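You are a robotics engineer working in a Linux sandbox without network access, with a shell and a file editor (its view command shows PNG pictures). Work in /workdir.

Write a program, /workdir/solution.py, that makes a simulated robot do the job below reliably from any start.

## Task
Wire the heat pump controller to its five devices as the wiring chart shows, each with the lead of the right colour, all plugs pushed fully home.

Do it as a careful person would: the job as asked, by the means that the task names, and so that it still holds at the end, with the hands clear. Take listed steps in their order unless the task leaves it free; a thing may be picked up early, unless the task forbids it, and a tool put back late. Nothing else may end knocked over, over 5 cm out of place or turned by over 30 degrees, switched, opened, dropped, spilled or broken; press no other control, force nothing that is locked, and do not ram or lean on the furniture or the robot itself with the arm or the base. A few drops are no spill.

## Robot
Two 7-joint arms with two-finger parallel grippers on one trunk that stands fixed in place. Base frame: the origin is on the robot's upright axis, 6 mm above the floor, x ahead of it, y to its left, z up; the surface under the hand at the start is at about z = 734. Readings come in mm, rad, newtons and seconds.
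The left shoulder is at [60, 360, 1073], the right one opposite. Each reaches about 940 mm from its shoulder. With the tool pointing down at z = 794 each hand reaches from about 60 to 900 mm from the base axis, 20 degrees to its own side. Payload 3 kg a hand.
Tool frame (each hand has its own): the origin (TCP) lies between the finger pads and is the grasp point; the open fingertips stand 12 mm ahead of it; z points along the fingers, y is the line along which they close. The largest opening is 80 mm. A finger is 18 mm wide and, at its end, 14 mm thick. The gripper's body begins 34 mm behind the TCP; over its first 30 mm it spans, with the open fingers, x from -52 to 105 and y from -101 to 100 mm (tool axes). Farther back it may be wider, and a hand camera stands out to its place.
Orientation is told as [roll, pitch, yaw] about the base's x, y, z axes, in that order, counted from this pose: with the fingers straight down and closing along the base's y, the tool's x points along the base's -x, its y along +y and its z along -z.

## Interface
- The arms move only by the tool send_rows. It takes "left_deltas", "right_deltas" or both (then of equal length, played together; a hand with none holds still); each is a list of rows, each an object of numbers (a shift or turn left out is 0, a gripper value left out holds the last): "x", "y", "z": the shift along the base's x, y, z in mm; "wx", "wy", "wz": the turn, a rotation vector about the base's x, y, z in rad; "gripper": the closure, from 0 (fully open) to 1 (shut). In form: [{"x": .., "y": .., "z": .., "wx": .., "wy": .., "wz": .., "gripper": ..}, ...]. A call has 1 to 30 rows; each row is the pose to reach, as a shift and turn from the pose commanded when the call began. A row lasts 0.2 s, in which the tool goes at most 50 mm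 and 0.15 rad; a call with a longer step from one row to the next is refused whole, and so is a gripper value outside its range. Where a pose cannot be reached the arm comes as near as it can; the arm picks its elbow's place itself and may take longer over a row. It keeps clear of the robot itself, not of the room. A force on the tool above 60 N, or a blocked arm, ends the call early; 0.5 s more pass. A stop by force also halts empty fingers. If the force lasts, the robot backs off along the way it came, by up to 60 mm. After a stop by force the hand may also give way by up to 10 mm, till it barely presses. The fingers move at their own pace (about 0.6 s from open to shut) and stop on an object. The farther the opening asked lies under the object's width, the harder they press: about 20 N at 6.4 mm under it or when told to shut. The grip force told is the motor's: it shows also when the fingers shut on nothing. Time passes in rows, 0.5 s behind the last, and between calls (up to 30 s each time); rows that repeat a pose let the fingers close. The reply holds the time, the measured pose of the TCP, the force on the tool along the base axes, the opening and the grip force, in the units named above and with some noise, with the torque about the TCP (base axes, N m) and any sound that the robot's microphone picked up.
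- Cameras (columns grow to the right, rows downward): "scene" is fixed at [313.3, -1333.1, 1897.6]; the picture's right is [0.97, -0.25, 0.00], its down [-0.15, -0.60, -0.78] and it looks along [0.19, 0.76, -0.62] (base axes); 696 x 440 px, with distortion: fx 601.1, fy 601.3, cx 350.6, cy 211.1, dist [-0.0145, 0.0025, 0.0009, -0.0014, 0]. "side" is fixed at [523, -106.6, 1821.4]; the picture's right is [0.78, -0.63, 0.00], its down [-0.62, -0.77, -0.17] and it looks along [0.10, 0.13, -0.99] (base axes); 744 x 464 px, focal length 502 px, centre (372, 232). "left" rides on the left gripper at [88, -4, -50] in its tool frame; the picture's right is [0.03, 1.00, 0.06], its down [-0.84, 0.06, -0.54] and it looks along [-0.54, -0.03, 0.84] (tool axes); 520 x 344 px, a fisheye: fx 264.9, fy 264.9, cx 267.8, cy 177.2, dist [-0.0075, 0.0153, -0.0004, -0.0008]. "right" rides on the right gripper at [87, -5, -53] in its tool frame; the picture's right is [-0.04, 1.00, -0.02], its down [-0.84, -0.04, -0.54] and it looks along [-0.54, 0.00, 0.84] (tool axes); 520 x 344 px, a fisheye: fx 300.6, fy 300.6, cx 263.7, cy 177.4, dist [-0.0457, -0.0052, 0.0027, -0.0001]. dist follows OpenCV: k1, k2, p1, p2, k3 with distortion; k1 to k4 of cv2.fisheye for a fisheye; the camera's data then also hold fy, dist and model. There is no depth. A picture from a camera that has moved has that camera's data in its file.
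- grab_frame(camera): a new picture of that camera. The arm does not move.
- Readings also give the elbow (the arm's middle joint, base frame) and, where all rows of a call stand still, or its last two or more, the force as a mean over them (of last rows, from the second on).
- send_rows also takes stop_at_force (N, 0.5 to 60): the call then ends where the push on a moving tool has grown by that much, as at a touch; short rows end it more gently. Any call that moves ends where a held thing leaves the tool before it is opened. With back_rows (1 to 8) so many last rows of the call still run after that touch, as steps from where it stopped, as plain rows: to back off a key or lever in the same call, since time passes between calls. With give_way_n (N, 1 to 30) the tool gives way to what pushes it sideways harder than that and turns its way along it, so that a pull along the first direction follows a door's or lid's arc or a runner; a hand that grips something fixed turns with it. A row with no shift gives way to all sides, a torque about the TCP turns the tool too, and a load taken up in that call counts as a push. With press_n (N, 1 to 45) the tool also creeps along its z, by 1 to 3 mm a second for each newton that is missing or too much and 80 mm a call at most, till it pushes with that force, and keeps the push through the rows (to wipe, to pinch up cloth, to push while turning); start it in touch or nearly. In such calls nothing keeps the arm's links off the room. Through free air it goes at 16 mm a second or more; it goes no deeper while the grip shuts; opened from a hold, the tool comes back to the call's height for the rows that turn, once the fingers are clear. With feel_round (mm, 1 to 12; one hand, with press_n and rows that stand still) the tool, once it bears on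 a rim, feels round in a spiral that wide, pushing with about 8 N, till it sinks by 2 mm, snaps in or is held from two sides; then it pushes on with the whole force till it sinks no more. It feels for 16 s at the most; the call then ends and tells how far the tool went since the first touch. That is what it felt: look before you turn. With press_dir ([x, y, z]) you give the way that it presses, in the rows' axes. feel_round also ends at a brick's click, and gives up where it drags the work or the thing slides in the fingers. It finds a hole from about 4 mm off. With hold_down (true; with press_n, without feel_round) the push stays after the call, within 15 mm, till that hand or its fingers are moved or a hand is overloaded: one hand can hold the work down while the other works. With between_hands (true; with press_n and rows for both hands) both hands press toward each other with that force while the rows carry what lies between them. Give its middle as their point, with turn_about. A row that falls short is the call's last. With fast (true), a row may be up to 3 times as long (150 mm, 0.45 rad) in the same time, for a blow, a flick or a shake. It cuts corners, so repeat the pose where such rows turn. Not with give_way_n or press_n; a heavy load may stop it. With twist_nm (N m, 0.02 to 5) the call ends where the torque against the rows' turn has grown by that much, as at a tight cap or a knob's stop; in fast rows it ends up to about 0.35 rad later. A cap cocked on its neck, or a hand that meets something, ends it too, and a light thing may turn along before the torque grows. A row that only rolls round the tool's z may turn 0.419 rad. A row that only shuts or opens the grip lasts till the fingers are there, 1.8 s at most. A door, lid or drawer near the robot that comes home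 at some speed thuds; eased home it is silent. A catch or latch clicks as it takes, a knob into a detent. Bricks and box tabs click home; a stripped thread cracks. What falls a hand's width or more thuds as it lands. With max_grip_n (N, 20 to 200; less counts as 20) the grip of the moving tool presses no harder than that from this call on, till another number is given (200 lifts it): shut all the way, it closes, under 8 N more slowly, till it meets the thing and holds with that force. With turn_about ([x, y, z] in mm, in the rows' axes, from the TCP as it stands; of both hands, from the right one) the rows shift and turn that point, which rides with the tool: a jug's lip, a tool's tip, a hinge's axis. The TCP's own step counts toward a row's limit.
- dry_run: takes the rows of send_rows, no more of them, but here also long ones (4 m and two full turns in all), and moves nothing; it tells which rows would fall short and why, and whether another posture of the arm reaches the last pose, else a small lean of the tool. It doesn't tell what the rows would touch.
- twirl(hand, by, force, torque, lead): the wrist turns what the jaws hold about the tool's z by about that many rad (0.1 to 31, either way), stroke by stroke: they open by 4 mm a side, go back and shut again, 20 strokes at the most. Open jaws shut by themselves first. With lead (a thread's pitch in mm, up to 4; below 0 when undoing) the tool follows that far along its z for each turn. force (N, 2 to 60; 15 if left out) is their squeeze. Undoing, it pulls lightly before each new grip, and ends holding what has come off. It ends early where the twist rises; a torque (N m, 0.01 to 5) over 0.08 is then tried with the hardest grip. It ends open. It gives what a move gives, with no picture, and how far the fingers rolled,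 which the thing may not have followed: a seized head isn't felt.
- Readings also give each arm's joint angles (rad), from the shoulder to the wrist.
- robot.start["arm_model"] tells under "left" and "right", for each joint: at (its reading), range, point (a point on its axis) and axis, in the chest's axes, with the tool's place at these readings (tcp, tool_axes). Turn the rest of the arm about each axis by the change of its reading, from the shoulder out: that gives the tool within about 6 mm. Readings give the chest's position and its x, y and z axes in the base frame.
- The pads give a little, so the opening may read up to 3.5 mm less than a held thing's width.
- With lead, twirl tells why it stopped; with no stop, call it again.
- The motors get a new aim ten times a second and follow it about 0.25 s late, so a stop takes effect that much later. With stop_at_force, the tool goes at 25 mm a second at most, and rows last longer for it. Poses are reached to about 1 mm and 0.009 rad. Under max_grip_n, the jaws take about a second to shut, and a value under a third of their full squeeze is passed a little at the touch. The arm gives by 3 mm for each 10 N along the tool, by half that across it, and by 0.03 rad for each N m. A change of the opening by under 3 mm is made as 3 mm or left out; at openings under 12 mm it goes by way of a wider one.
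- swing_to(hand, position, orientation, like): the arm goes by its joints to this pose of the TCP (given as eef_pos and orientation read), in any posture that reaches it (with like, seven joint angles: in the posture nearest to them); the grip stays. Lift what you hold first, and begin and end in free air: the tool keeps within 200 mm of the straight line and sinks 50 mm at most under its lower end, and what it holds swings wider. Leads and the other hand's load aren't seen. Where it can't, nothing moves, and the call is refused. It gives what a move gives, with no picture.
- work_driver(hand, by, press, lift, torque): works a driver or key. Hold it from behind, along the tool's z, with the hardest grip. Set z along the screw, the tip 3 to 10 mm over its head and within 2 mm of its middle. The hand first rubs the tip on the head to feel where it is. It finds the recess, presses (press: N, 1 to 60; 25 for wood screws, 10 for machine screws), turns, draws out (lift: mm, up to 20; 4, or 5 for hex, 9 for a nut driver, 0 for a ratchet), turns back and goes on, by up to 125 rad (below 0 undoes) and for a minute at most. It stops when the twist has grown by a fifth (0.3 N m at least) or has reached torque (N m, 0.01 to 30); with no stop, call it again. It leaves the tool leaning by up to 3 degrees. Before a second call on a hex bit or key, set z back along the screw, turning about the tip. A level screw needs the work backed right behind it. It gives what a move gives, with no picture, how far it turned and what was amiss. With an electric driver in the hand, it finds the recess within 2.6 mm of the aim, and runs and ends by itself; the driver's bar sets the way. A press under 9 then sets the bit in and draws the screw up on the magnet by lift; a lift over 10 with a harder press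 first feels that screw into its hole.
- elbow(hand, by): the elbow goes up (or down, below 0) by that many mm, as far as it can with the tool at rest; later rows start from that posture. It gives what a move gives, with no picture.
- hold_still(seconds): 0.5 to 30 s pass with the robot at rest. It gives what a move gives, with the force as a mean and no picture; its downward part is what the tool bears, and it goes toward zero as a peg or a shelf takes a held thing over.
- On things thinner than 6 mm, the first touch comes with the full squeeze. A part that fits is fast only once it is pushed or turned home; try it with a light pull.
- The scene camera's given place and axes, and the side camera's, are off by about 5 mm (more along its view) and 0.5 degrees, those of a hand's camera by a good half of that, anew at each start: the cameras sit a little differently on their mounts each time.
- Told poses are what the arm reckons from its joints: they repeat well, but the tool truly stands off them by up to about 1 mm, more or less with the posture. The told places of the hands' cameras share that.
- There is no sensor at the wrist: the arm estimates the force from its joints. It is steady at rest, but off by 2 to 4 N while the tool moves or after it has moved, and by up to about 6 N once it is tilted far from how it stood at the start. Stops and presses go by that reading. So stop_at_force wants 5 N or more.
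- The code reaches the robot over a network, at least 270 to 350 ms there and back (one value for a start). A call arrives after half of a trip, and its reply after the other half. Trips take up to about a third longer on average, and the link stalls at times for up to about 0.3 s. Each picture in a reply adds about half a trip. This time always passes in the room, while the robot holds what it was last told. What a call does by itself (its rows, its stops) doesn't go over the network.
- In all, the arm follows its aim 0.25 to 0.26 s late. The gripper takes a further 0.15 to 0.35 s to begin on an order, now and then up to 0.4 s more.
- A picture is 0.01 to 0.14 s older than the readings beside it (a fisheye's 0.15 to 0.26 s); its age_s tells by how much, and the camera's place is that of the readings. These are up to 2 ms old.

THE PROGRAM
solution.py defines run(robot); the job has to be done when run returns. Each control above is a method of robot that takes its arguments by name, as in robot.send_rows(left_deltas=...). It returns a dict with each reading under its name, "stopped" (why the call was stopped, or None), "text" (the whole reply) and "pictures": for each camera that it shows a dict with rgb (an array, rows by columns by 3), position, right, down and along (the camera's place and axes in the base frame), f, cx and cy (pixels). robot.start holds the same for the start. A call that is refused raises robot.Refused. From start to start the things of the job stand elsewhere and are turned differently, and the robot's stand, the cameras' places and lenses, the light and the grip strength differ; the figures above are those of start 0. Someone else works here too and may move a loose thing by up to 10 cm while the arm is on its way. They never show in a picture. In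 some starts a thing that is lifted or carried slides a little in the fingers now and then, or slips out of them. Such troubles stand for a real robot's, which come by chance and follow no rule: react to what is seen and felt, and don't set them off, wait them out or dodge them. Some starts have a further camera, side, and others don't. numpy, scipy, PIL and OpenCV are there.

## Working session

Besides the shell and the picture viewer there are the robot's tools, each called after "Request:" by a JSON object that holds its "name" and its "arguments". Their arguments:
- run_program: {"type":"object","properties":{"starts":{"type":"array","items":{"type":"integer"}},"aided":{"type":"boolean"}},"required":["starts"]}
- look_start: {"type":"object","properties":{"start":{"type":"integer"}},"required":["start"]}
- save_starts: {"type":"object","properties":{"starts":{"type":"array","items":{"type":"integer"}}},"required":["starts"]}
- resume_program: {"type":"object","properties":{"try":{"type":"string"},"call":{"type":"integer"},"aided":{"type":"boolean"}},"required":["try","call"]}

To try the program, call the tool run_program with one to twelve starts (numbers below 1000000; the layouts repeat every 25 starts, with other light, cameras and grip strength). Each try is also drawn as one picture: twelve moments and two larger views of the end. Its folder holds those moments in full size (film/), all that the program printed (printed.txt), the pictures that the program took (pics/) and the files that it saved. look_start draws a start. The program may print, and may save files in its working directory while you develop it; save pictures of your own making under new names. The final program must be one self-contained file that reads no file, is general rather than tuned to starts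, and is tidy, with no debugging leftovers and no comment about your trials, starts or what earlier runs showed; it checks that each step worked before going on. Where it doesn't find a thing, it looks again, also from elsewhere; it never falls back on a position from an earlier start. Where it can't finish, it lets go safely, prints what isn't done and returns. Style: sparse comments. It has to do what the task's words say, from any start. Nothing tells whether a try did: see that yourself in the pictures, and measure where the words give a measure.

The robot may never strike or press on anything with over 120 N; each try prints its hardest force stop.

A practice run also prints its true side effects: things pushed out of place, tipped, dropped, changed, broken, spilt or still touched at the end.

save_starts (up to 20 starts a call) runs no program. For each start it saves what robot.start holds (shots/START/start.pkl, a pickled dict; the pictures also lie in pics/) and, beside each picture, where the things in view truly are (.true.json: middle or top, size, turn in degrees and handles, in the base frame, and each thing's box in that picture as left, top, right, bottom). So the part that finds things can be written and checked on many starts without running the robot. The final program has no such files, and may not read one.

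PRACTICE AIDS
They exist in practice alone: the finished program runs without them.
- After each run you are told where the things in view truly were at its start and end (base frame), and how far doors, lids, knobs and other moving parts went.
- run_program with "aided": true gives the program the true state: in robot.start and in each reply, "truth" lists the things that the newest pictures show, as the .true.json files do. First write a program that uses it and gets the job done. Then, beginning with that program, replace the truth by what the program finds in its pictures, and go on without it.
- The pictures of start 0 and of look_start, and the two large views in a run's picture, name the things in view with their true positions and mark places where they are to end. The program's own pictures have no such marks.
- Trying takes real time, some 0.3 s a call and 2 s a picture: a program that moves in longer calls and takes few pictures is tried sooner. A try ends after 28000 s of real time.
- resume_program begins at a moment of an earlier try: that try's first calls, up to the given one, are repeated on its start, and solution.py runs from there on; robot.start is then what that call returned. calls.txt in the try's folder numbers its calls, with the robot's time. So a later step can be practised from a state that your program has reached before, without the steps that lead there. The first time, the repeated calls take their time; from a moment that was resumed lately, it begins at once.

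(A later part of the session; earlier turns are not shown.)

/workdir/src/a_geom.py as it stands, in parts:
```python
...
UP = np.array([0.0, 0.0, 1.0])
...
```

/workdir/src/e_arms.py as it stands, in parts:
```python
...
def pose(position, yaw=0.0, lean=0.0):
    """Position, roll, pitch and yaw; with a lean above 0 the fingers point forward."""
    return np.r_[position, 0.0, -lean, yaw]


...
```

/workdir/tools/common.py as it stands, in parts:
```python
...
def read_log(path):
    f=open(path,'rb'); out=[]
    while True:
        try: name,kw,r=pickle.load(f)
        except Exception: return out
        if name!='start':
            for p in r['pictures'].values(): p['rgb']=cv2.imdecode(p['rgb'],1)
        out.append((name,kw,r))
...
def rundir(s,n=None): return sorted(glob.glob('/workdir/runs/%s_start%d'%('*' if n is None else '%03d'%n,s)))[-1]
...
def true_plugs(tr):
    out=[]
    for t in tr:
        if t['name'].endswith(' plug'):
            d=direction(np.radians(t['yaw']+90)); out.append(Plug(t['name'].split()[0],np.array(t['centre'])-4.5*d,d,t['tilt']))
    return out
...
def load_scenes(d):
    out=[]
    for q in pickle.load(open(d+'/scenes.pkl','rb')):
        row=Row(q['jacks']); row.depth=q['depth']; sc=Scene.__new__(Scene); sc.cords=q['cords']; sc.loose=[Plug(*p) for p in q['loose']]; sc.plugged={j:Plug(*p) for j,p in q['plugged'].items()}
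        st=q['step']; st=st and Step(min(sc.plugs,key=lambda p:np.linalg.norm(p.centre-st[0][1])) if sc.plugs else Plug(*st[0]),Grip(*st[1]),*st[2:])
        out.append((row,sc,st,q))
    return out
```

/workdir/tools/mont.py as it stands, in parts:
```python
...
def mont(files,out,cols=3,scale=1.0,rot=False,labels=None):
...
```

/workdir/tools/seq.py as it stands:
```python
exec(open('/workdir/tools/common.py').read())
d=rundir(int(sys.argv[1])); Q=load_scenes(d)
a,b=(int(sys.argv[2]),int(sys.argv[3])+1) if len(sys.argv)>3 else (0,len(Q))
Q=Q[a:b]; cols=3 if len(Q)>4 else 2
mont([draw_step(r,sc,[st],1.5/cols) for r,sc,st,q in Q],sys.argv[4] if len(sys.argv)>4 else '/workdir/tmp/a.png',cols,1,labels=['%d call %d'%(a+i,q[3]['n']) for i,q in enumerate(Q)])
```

View /workdir/tmp/a.png

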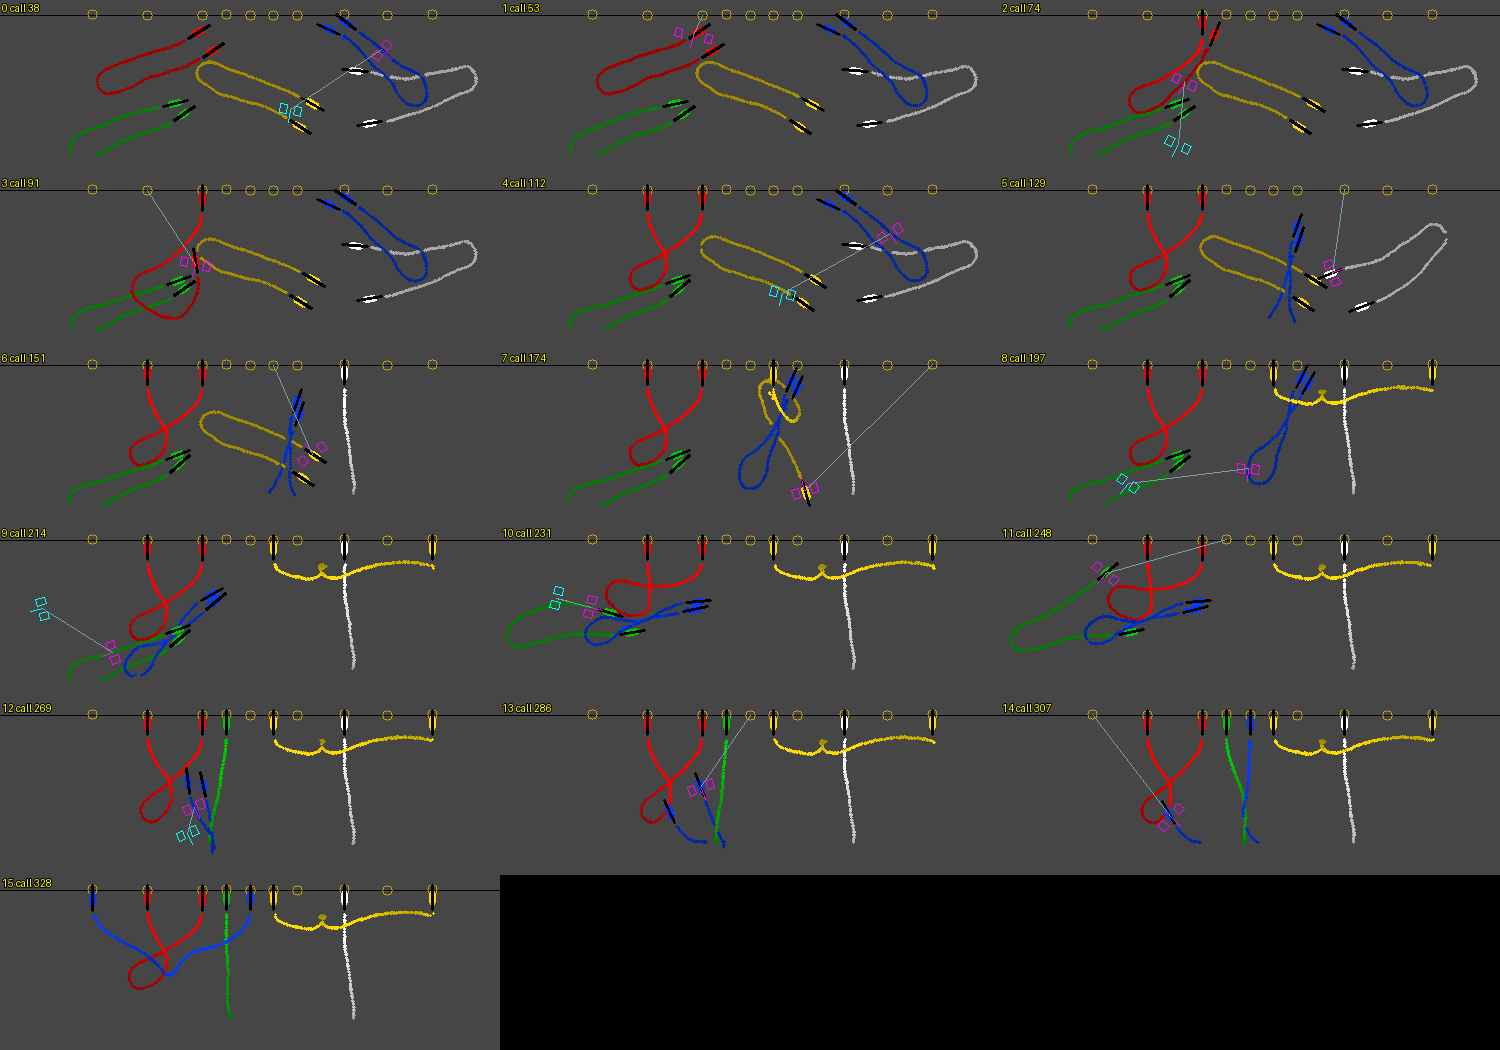

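```bash
cd /workdir && python3 tools/seq.py 23 0 20 tmp/a.png; python3 tools/seq.py 31 0 17 tmp/b.png; for s in 23 31; do grep -E "STEP|thud|FAILED|early|pop" runs/010_start$s/out.txt | cut -c1-130 | sed 's/rise 0.00 //; s/^\[[0-9]* [0-9]*s\]//'; done
```

```text
 STEP 0 t=56 in 0 loose 10 red at gap 46 side 41 h 7 hd -56 left jack 2 cost 1.8/2.0 open 47 lean 0.26
 STEP 1 t=97 in 1 loose 9 red at gap 89 side 23 h 6 hd -58 left jack 1 cost 1.0/1.0 open 33 lean 0.34
 STEP 2 t=138 in 2 loose 8 yellow at gap 147 side -21 h 6 hd -109 left jack 5 cost 0.5/1.1 open 24 lean 0.18
 STEP 3 t=186 in 3 loose 7 yellow at gap 200 side 14 h 6 hd -81 right jack 9 cost 0.6/0.6 open 28 lean 0.18
 STEP 4 t=230 in 4 loose 6 green at gap 120 side 24 h 7 hd -41 left drag 62 cost 0.3/1.8 open 15 lean -0.00
 STEP 5 t=258 in 4 loose 6 white at gap 173 side -254 h 7 hd 93 right jack 7 cost 0.4/1.0 open 24 lean 0.18
   FAILED
 STEP 6 t=314 in 4 loose 6 white at gap 117 side -188 h 16 hd 56 rise 0.15 right drag 86 cost 0.4/1.9 open 15 lean -0.00
      [171] ['heard: thud, thud']
 STEP 7 t=343 in 4 loose 3 green at gap 211 side 17 h 7 hd -27 left jack 3 cost 0.4/1.0 open 24 lean 0.18
 STEP 8 t=385 in 5 loose 2 green at gap 121 side 104 h 6 hd -10 right jack 8 cost 0.5/0.5 open 28 lean 0.18
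 STEP 9 t=438 in 6 loose 2 blue at gap 112 side -131 h 9 hd 94 right drag 38 cost 3.8/5.6 open 15 lean -0.00
      [230] ['heard: thud']
 STEP 10 t=473 in 6 loose 2 blue at gap 74 side -156 h 7 hd 96 right drag 50 cost 1.7/3.8 open 32 lean 0.30
 STEP 11 t=502 in 6 loose 2 blue at gap 208 side -301 h 8 hd 113 right jack 4 cost 0.4/1.5 open 24 lean 0.18
 STEP 12 t=557 in 6 loose 1 blue at gap 197 side -233 h 9 hd 142 right carry cost 0.5/2.8 open 24 lean 0.18
 STEP 13 t=592 in 6 loose 2 yellow at gap 20 side -46 h 42 hd -4 rise 0.10 right drag 50 cost 0.8/2.7 open 22 lean -0.00
      [302] ['heard: pop']
 STEP 14 t=619 in 6 loose 2 yellow at gap 216 side -5 h 10 hd 56 right jack 5 cost 1.0/1.0 open 28 lean 0.18
   FAILED
 STEP 15 t=666 in 6 loose 2 blue at gap 172 side 142 h 8 hd 45 left jack 0 cost 0.4/0.4 open 24 lean 0.18
 STEP 16 t=710 in 7 loose 1 yellow at gap 112 side -52 h 11 hd 3 rise -0.28 right drag 38 cost 0.2/1.6 open 15 lean -0.00
 STEP 17 t=736 in 7 loose 1 yellow at gap 162 side -60 h 8 hd -1 right jack 5 cost 0.3/0.3 open 24 lean 0.18
 STEP 18 t=785 in 8 loose 0
 STEP 0 t=56 in 0 loose 10 blue at gap 35 side -88 h 7 hd 58 right drag 98 cost 0.6/2.5 open 22 lean -0.00
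      [45] ['heard: thud, thud']
 STEP 1 t=85 in 0 loose 8 red at gap 117 side 78 h 7 hd -107 left jack 2 cost 0.5/0.9 open 24 lean 0.18
 STEP 2 t=126 in 1 loose 7 red at gap 60 side 54 h 8 hd -61 left drag 122 cost 0.9/2.7 open 15 lean -0.00
 STEP 3 t=154 in 1 loose 7 red at gap 84 side 65 h 7 hd -31 left drag 158 cost 0.9/2.8 open 15 lean -0.00
 STEP 4 t=184 in 1 loose 7 red at gap 106 side 226 h 9 hd 0 left jack 1 cost 0.3/0.3 open 24 lean 0.18
 STEP 5 t=221 in 2 loose 6 yellow at gap 133 side 5 h 7 hd -61 right jack 5 cost 0.4/0.9 open 24 lean 0.18
 STEP 6 t=259 in 3 loose 5 yellow at gap 58 side -105 h 7 hd -10 right jack 9 cost 0.4/0.4 open 28 lean 0.18
 STEP 7 t=296 in 4 loose 4 green at gap 220 side 273 h 7 hd -142 left jack 3 cost 0.7/1.6 open 24 lean 0.26
 STEP 8 t=338 in 5 loose 3 green at gap 138 side 233 h 8 hd 7 left drag 158 cost 1.1/2.7 open 22 lean -0.00
 STEP 9 t=366 in 5 loose 3 green at gap 144 side 164 h 6 hd 52 right jack 8 cost 0.5/0.5 open 24 lean 0.18
   FAILED
 STEP 10 t=422 in 5 loose 3 green at gap 117 side -275 h 7 hd -50 right jack 8 cost 3.8/3.8 open 28 lean 0.18
 STEP 11 t=461 in 6 loose 2 blue at gap 124 side -227 h 7 hd 24 right drag 110 cost 0.5/2.2 open 15 lean -0.00
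 STEP 12 t=489 in 6 loose 2 blue at gap 107 side -304 h 7 hd 4 right drag 38 cost 0.1/1.7 open 15 lean -0.00
 STEP 13 t=515 in 6 loose 2 blue at gap 161 side -335 h 7 hd 4 right jack 4 cost 0.2/1.3 open 24 lean 0.18
 STEP 14 t=552 in 7 loose 1 blue at gap 148 side -232 h 6 hd -75 right carry cost 3.9/6.0 open 24 lean 0.18
 STEP 15 t=585 in 7 loose 1 blue at gap 147 side -0 h 10 hd 60 rise -0.13 left jack 0 cost 0.8/0.8 open 24 lean 0.05
 STEP 16 t=621 in 8 loose 0
```

View /workdir/tmp/a.png

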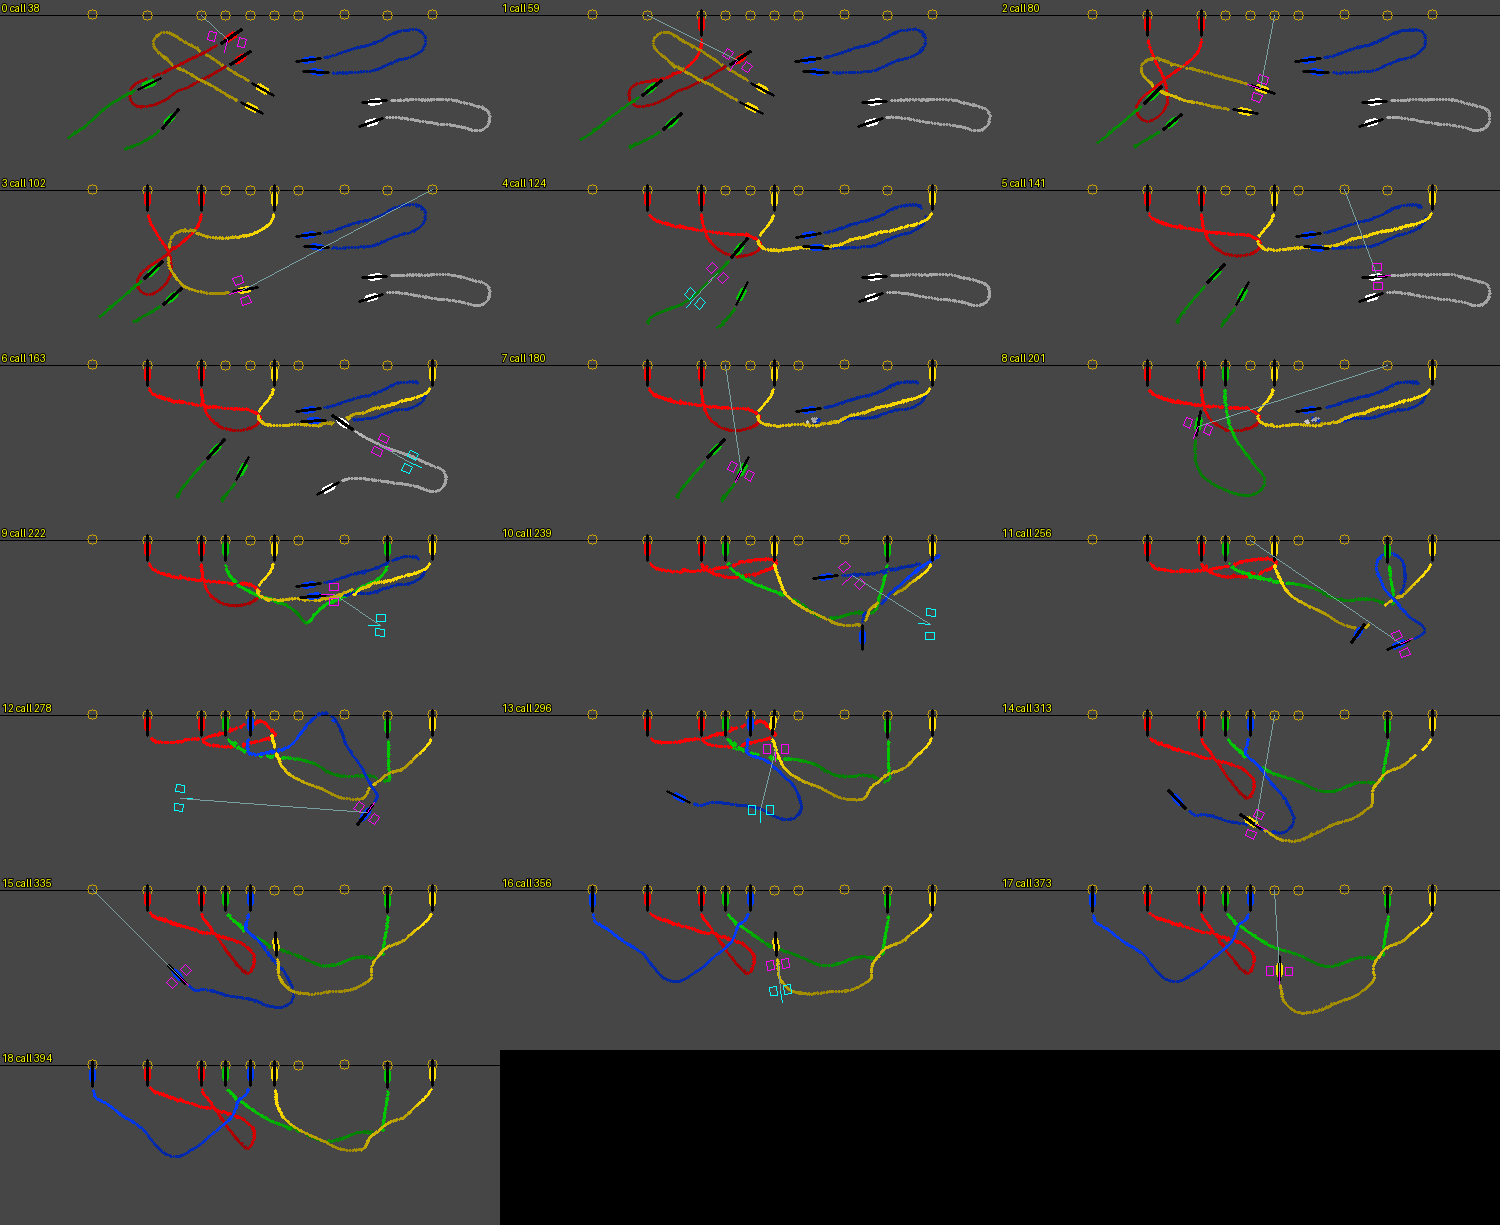

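View /workdir/tmp/b.png

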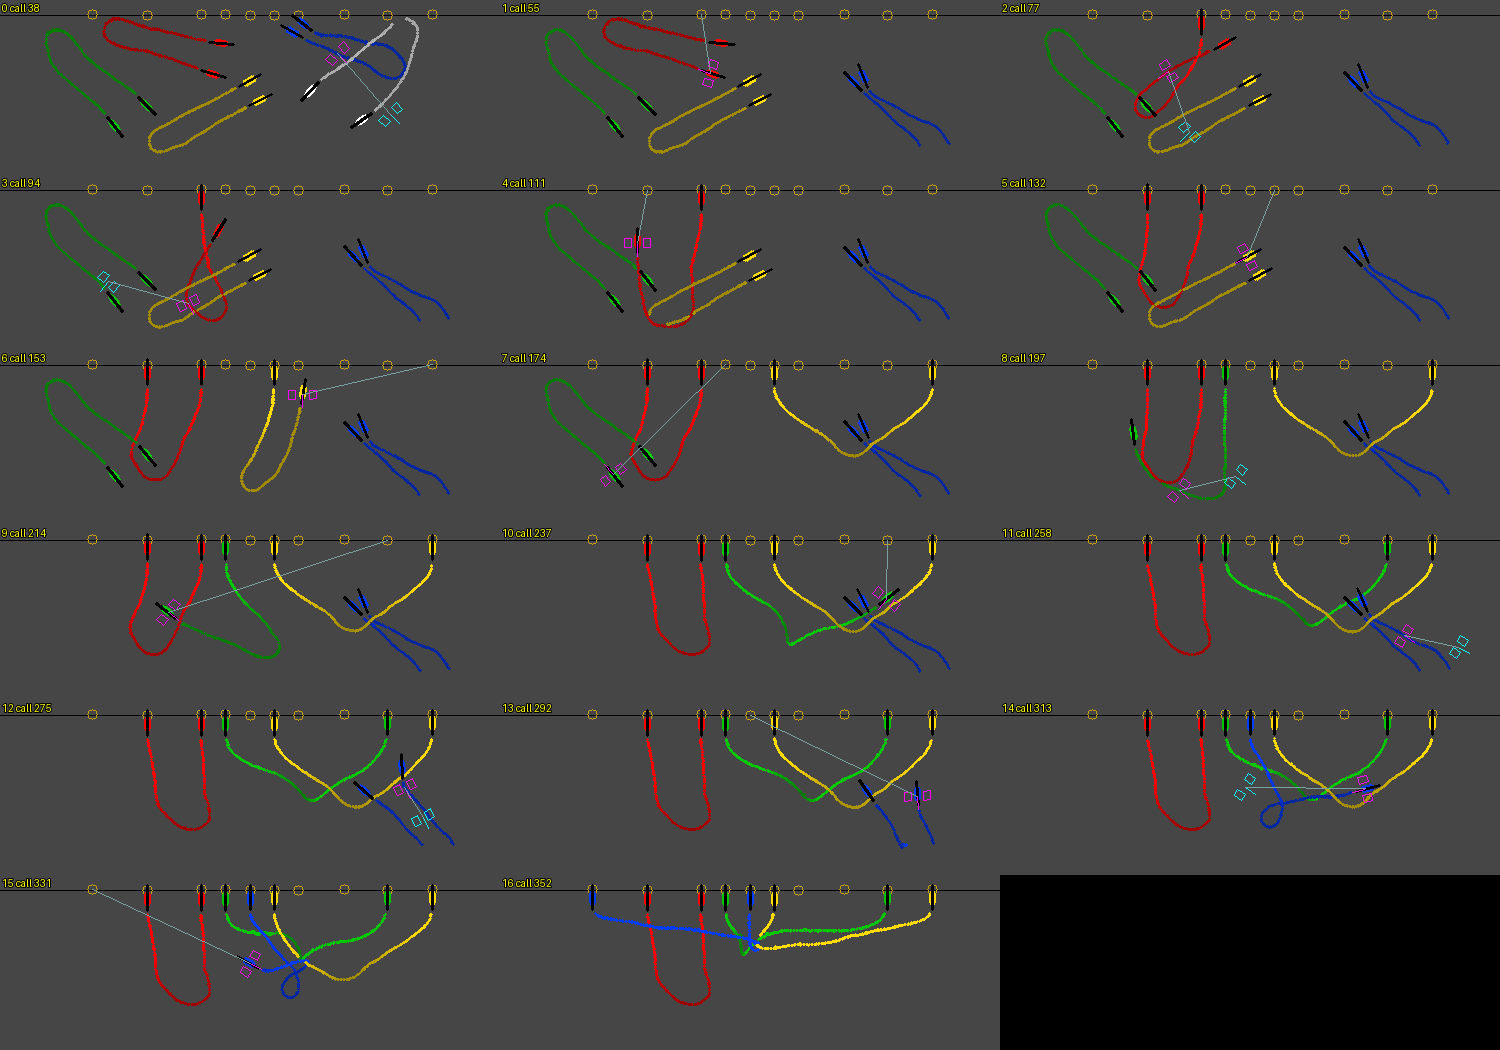

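```bash
cd /workdir
ls -l --time-style=full-iso runs/010_start*/film.png | cut -c30-; cat > tools/inhand.py <<'E'
exec(open('/workdir/tools/common.py').read())
import re
ims=[];labs=[]
for s in map(int,sys.argv[1:]):
    d=rundir(s); L=read_log(d+'/log.pkl'); lines=open(d+'/out.txt').read().split('\n'); Q=load_scenes(d); row=Q[0][0]
    for i,l in enumerate(lines):
        if 'inhand' in l:
            n=int(l[1:].split()[0]); st=[q for q in Q if q[3]['n']<n][-1][2]; h=st.grip.hand
            def rel(k,j):
                r=L[j][2]; tcp=np.array(r[h+'_eef_pos']); T=[p for p in true_plugs(L[k][2]['truth']) if p.colour==st.plug.colour]
                if not T: return None
                p=min(T,key=lambda p:np.linalg.norm(p.centre-tcp)); c=p.centre+4.5*p.axis-4.5*row.normal
                return np.r_[(c-tcp)@np.c_[row.normal,-row.right,UP],90-p.score,(c-row.jacks[st.jack])@np.c_[row.normal,-row.right,UP]].round(1)
            rest=' '.join(re.findall(r'(?:pushed|pressed) -?\d+\.\d|FAILED|snap(?=\'\] \d)',' '.join(lines[i+1:i+7]).split('jackfit')[0]))
            print(s,n,st.plug.colour[0],st.jack,'op%.0f'%st.grip.opening,'nom %.1f'%((st.plug.centre-st.grip.point)@st.plug.axis+np.linalg.norm((st.grip.point-st.grip.pose[:3])[:2])),rel(n,n-1),rel(n+3,n+3),rest)
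            ims.append(L[n][2]['pictures'][h]['rgb'][150:,170:370]); labs.append('%d %d'%(s,n))
mont(ims,'/workdir/tmp/a.png',8,1,labels=labs)
E
python3 tools/inhand.py 0 23 31 | sed 's/  */ /g'
```

```text
460 1970-01-01 00:00:00.000000000 +0000 runs/010_start0/film.png
569 1970-01-01 00:00:00.000000000 +0000 runs/010_start23/film.png
638 1970-01-01 00:00:00.000000000 +0000 runs/010_start31/film.png
0 60 r 2 op47 nom 11.7 [ 17.5 -1.4 -8.6 4. -39.3 -0.9 0.5] [ -8.3 0. -8.6 0. -19.1 -0. 0.5] pushed -11.7 pressed 20.5 snap
0 98 r 1 op33 nom 5.8 [ 6.3 -1.1 -7.6 -2. -44.4 -1. 1.5] [ -0.5 -0.4 -7.9 0. -19.2 -0.6 -0.5] pushed -0.1 pressed 6.6 snap
0 137 w 7 op24 nom 2.4 [ 2.9 -0.2 -6.4 2. -44.8 -0.3 1.5] [ -3. 0.6 -6.3 0. -19.6 0.1 -0.5] pushed 0.1 pressed 5.3 snap
0 160 y 5 op33 nom 4.4 [ 5.3 -0. -6.5 0. -44.6 -0.5 2.4] [ -0.5 -0.2 -7. 0. -19.4 -0.2 -0.6] pushed -0.7 pressed 5.0 snap
0 183 y 9 op24 nom 2.2 [ 1.6 0.5 -7.4 1. -46.3 1. -0.4] [ -3.9 0.3 -6.8 0. -19.2 0.1 -0.4] pushed 0.6 pressed 6.4 snap
0 255 g 3 op28 nom 3.4 [ 3.6 -0.5 -6.9 -1. -45.4 -0.6 1.5] [ -5.7 -0.1 -6.9 0. -19.3 -0.4 -0.5] pushed 0.1 pressed 9.4 snap
0 293 b 4 op24 nom 2.4 [ 2.9 0.2 -7.4 0. -45.5 -0. 0.4] [ -2.3 0.4 -6.9 0. -19.3 0.2 -0.6] pushed -0.1 pressed 5.0 snap
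0 314 b 0 op33 nom 8.2 [ 9.5 -0.3 -6.2 5. -44. -0.4 1.6] [ 1.7 0. -5.4 0. -18.8 -0.1 -0.4] pushed -0.9 pressed 7.3 snap
23 45 r 2 op47 nom 6.9 [ 15.7 1.2 -6.4 1. -36.7 1.2 1.8] [ 10.4 2.4 -6.8 0. -18.8 -0.2 0.8] pushed -9.8 pressed -2.3 snap
23 66 r 1 op33 nom 6.2 [ 11.7 2.3 -7.2 1. -40.2 2.4 2.7] [ 10.9 2.8 -7.4 0. -19.3 -0.1 0.7] pushed -6.5 pressed -4.1 snap
23 88 y 5 op24 nom 2.5 [ 5.4 1.3 -5.8 0. -42.9 1.6 2.7] [ 4.7 1.5 -6.4 0. -18.9 0. 0.7] pushed -5.9 pressed -1.3 snap
23 110 y 9 op28 nom 3.5 [ 3.8 -0.5 -6.4 0. -45.4 -0.5 2.9] [ 3.3 -1.2 -7.1 1. -19.4 -1. 0.9] pushed -1.8 pressed 0.7 snap
23 148 w 7 op24 nom 2.5 [ 3.8 0. -6.7 -2. -44.5 -0.2 1.9] [ 3.3 -0.1 -7.3 3. -22.5 0.3 1.9] pushed -4.4 pressed -3.4 FAILED
23 187 g 3 op24 nom 2.5 [ 3.2 1.6 -6.7 -3. -44.8 1.8 1.9] [ 3.2 0.9 -6.6 0. -18.9 0.2 0.9] pushed -3.3 pressed 0.2 snap
23 208 g 8 op28 nom 3.5 [ 4.3 -1.2 -5.9 0. -44.8 -1.1 3.2] [ 3.5 -1.2 -6.4 3. -20.8 -0.7 2.2] pushed -2.6 pressed -0.8
23 264 b 4 op24 nom 2.1 [ 3.9 -0.2 -5. 3. -44. -0.7 1.9] [ 2.7 -0.8 -5.1 3. -19. 0.7 1.9] pushed -3.0 pressed 0.3 snap
23 320 y 5 op28 nom 6.9 [ 8.6 -0.5 -3.3 6. -44. -0.4 2.7] [ 8.6 -1.1 -3.5 6. -21.9 0.1 2.7] pushed -8.0 pressed -3.7 FAILED
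23 342 b 0 op24 nom 2.2 [ 1.1 1.4 -4.1 6. -47.1 0.8 2.6] [ 0.7 2.5 -5. 7. -23.1 0.2 2.6] pushed -1.9 pressed -1.6
23 380 y 5 op24 nom 2.3 [ 2.4 -1. -5.9 4. -46. -0.4 1.7] [ 1.9 -0.1 -5.5 3. -20.9 0.1 1.7] pushed -2.4 pressed -0.6
31 63 r 2 op24 nom 2.4 [ 4.1 -0.1 -7.1 0. -43.7 0.3 1.2] [ 4.1 -0.2 -7.3 1. -18.7 -1.1 0.2] pushed -0.8 pressed -0.7 snap
31 118 r 1 op24 nom 2.1 [ 2.3 -0.3 -6.3 4. -45.6 -0.3 0.1] [ 3.1 -0.3 -5.9 4. -18.6 -0.8 1.1] pushed -1.8 pressed 0.1 snap
31 139 y 5 op24 nom 2.4 [ 3.4 0.3 -7.7 0. -44.9 0.6 1.2] [ 3.8 -0.2 -7.7 1. -18.9 -0.8 0.2] pushed -1.9 pressed -0.5 snap
31 160 y 9 op28 nom 3.4 [ 3.6 0.2 -8.2 0. -45.2 0.3 0.5] [ 3.6 -0. -8. 1. -19.2 -1.1 0.5] pushed -3.2 pressed 0.2 snap
31 183 g 3 op24 nom 3.3 [ 4. 0.3 -8.2 0. -44.5 0.5 1.2] [ 4.3 -0.1 -8. 1. -19.5 -0.9 0.2] pushed -2.9 pressed -0.7 snap
31 222 g 8 op24 nom 2.6 [ 2.8 -0.4 -7.4 0. -45.4 -0.7 1.7] [ 2.1 -0.2 -7.6 0. -23.4 -1.1 0.7] pushed -3.1 pressed -3.1 FAILED
31 244 g 8 op28 nom 3.4 [ 4. 0.5 -8.6 1. -45.4 0.3 -0.3] [ 2.9 -0.2 -9.6 3. -19.4 -1.1 0.7] pushed -6.6 pressed 0.8 snap
31 299 b 4 op24 nom 2.4 [ 2.3 0.5 -7.1 0. -46.2 0.6 1.2] [ 1.9 -0.1 -6.9 0. -19.2 -0.9 0.2] pushed -0.7 pressed 1.0 snap
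31 338 b 0 op24 nom 1.2 [ 1.8 -0. -5.9 -1. -46.1 -0.3 -0. ] [ 1.2 0. -5.9 -1. -19.1 -0.7 -1. ] pushed 0.1 pressed 1.3 snap
```

View /workdir/tmp/a.png

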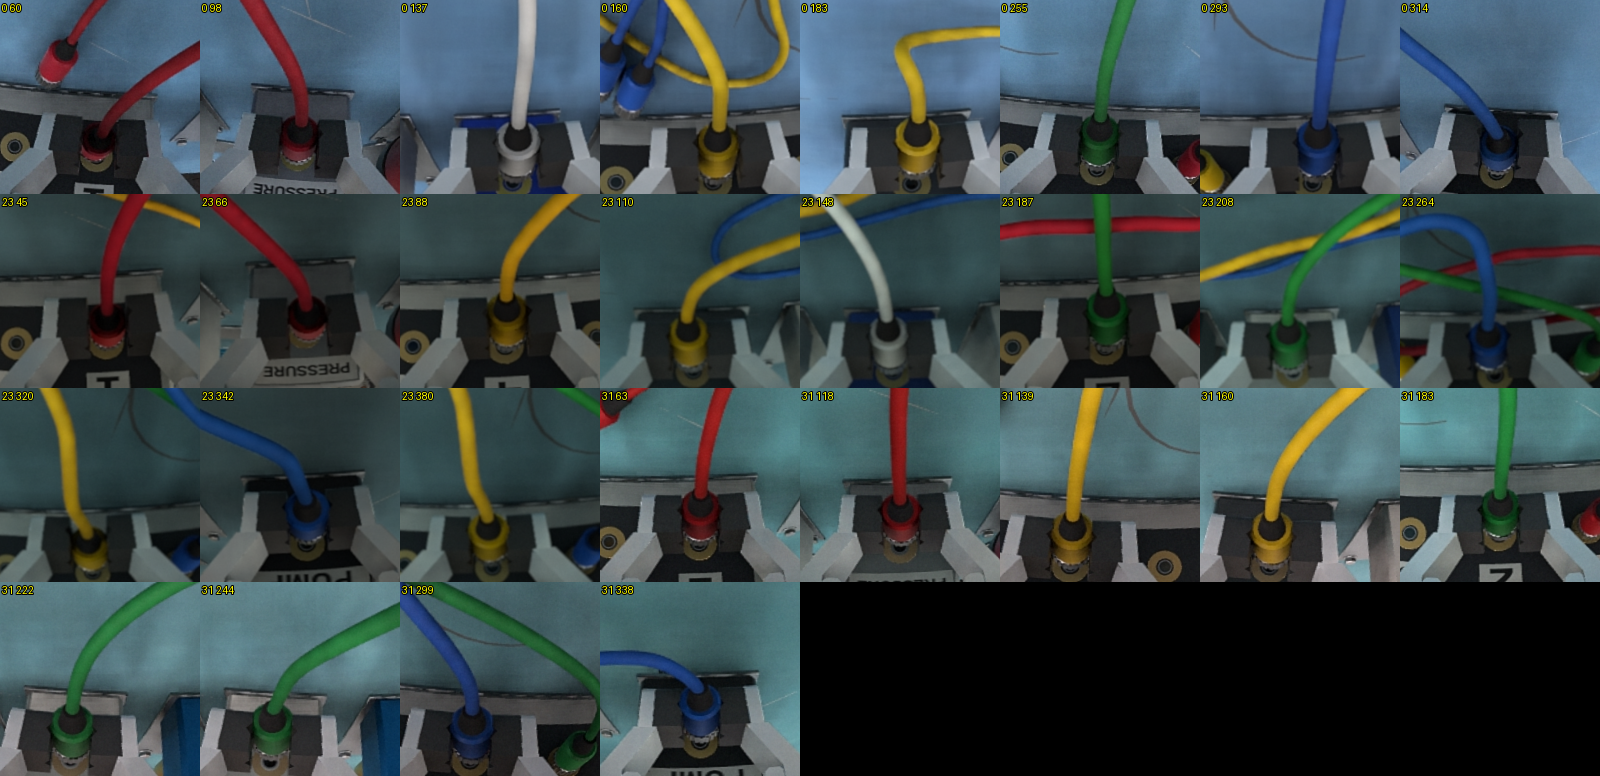

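```bash
cd /workdir && ls src tools && wc -l src/*.py
```

```text
src:
a_geom.py
b_jacks.py
c_chart.py
d_leads.py
e_arms.py
f_plan.py
g_job.py

tools:
build.sh
common.py
debug_tail.py
explore_head.py
inhand.py
mont.py
seq.py
t_jacks.py
  114 src/a_geom.py
  176 src/b_jacks.py
   99 src/c_chart.py
  238 src/d_leads.py
  126 src/e_arms.py
  231 src/f_plan.py
  179 src/g_job.py
 1163 total
```

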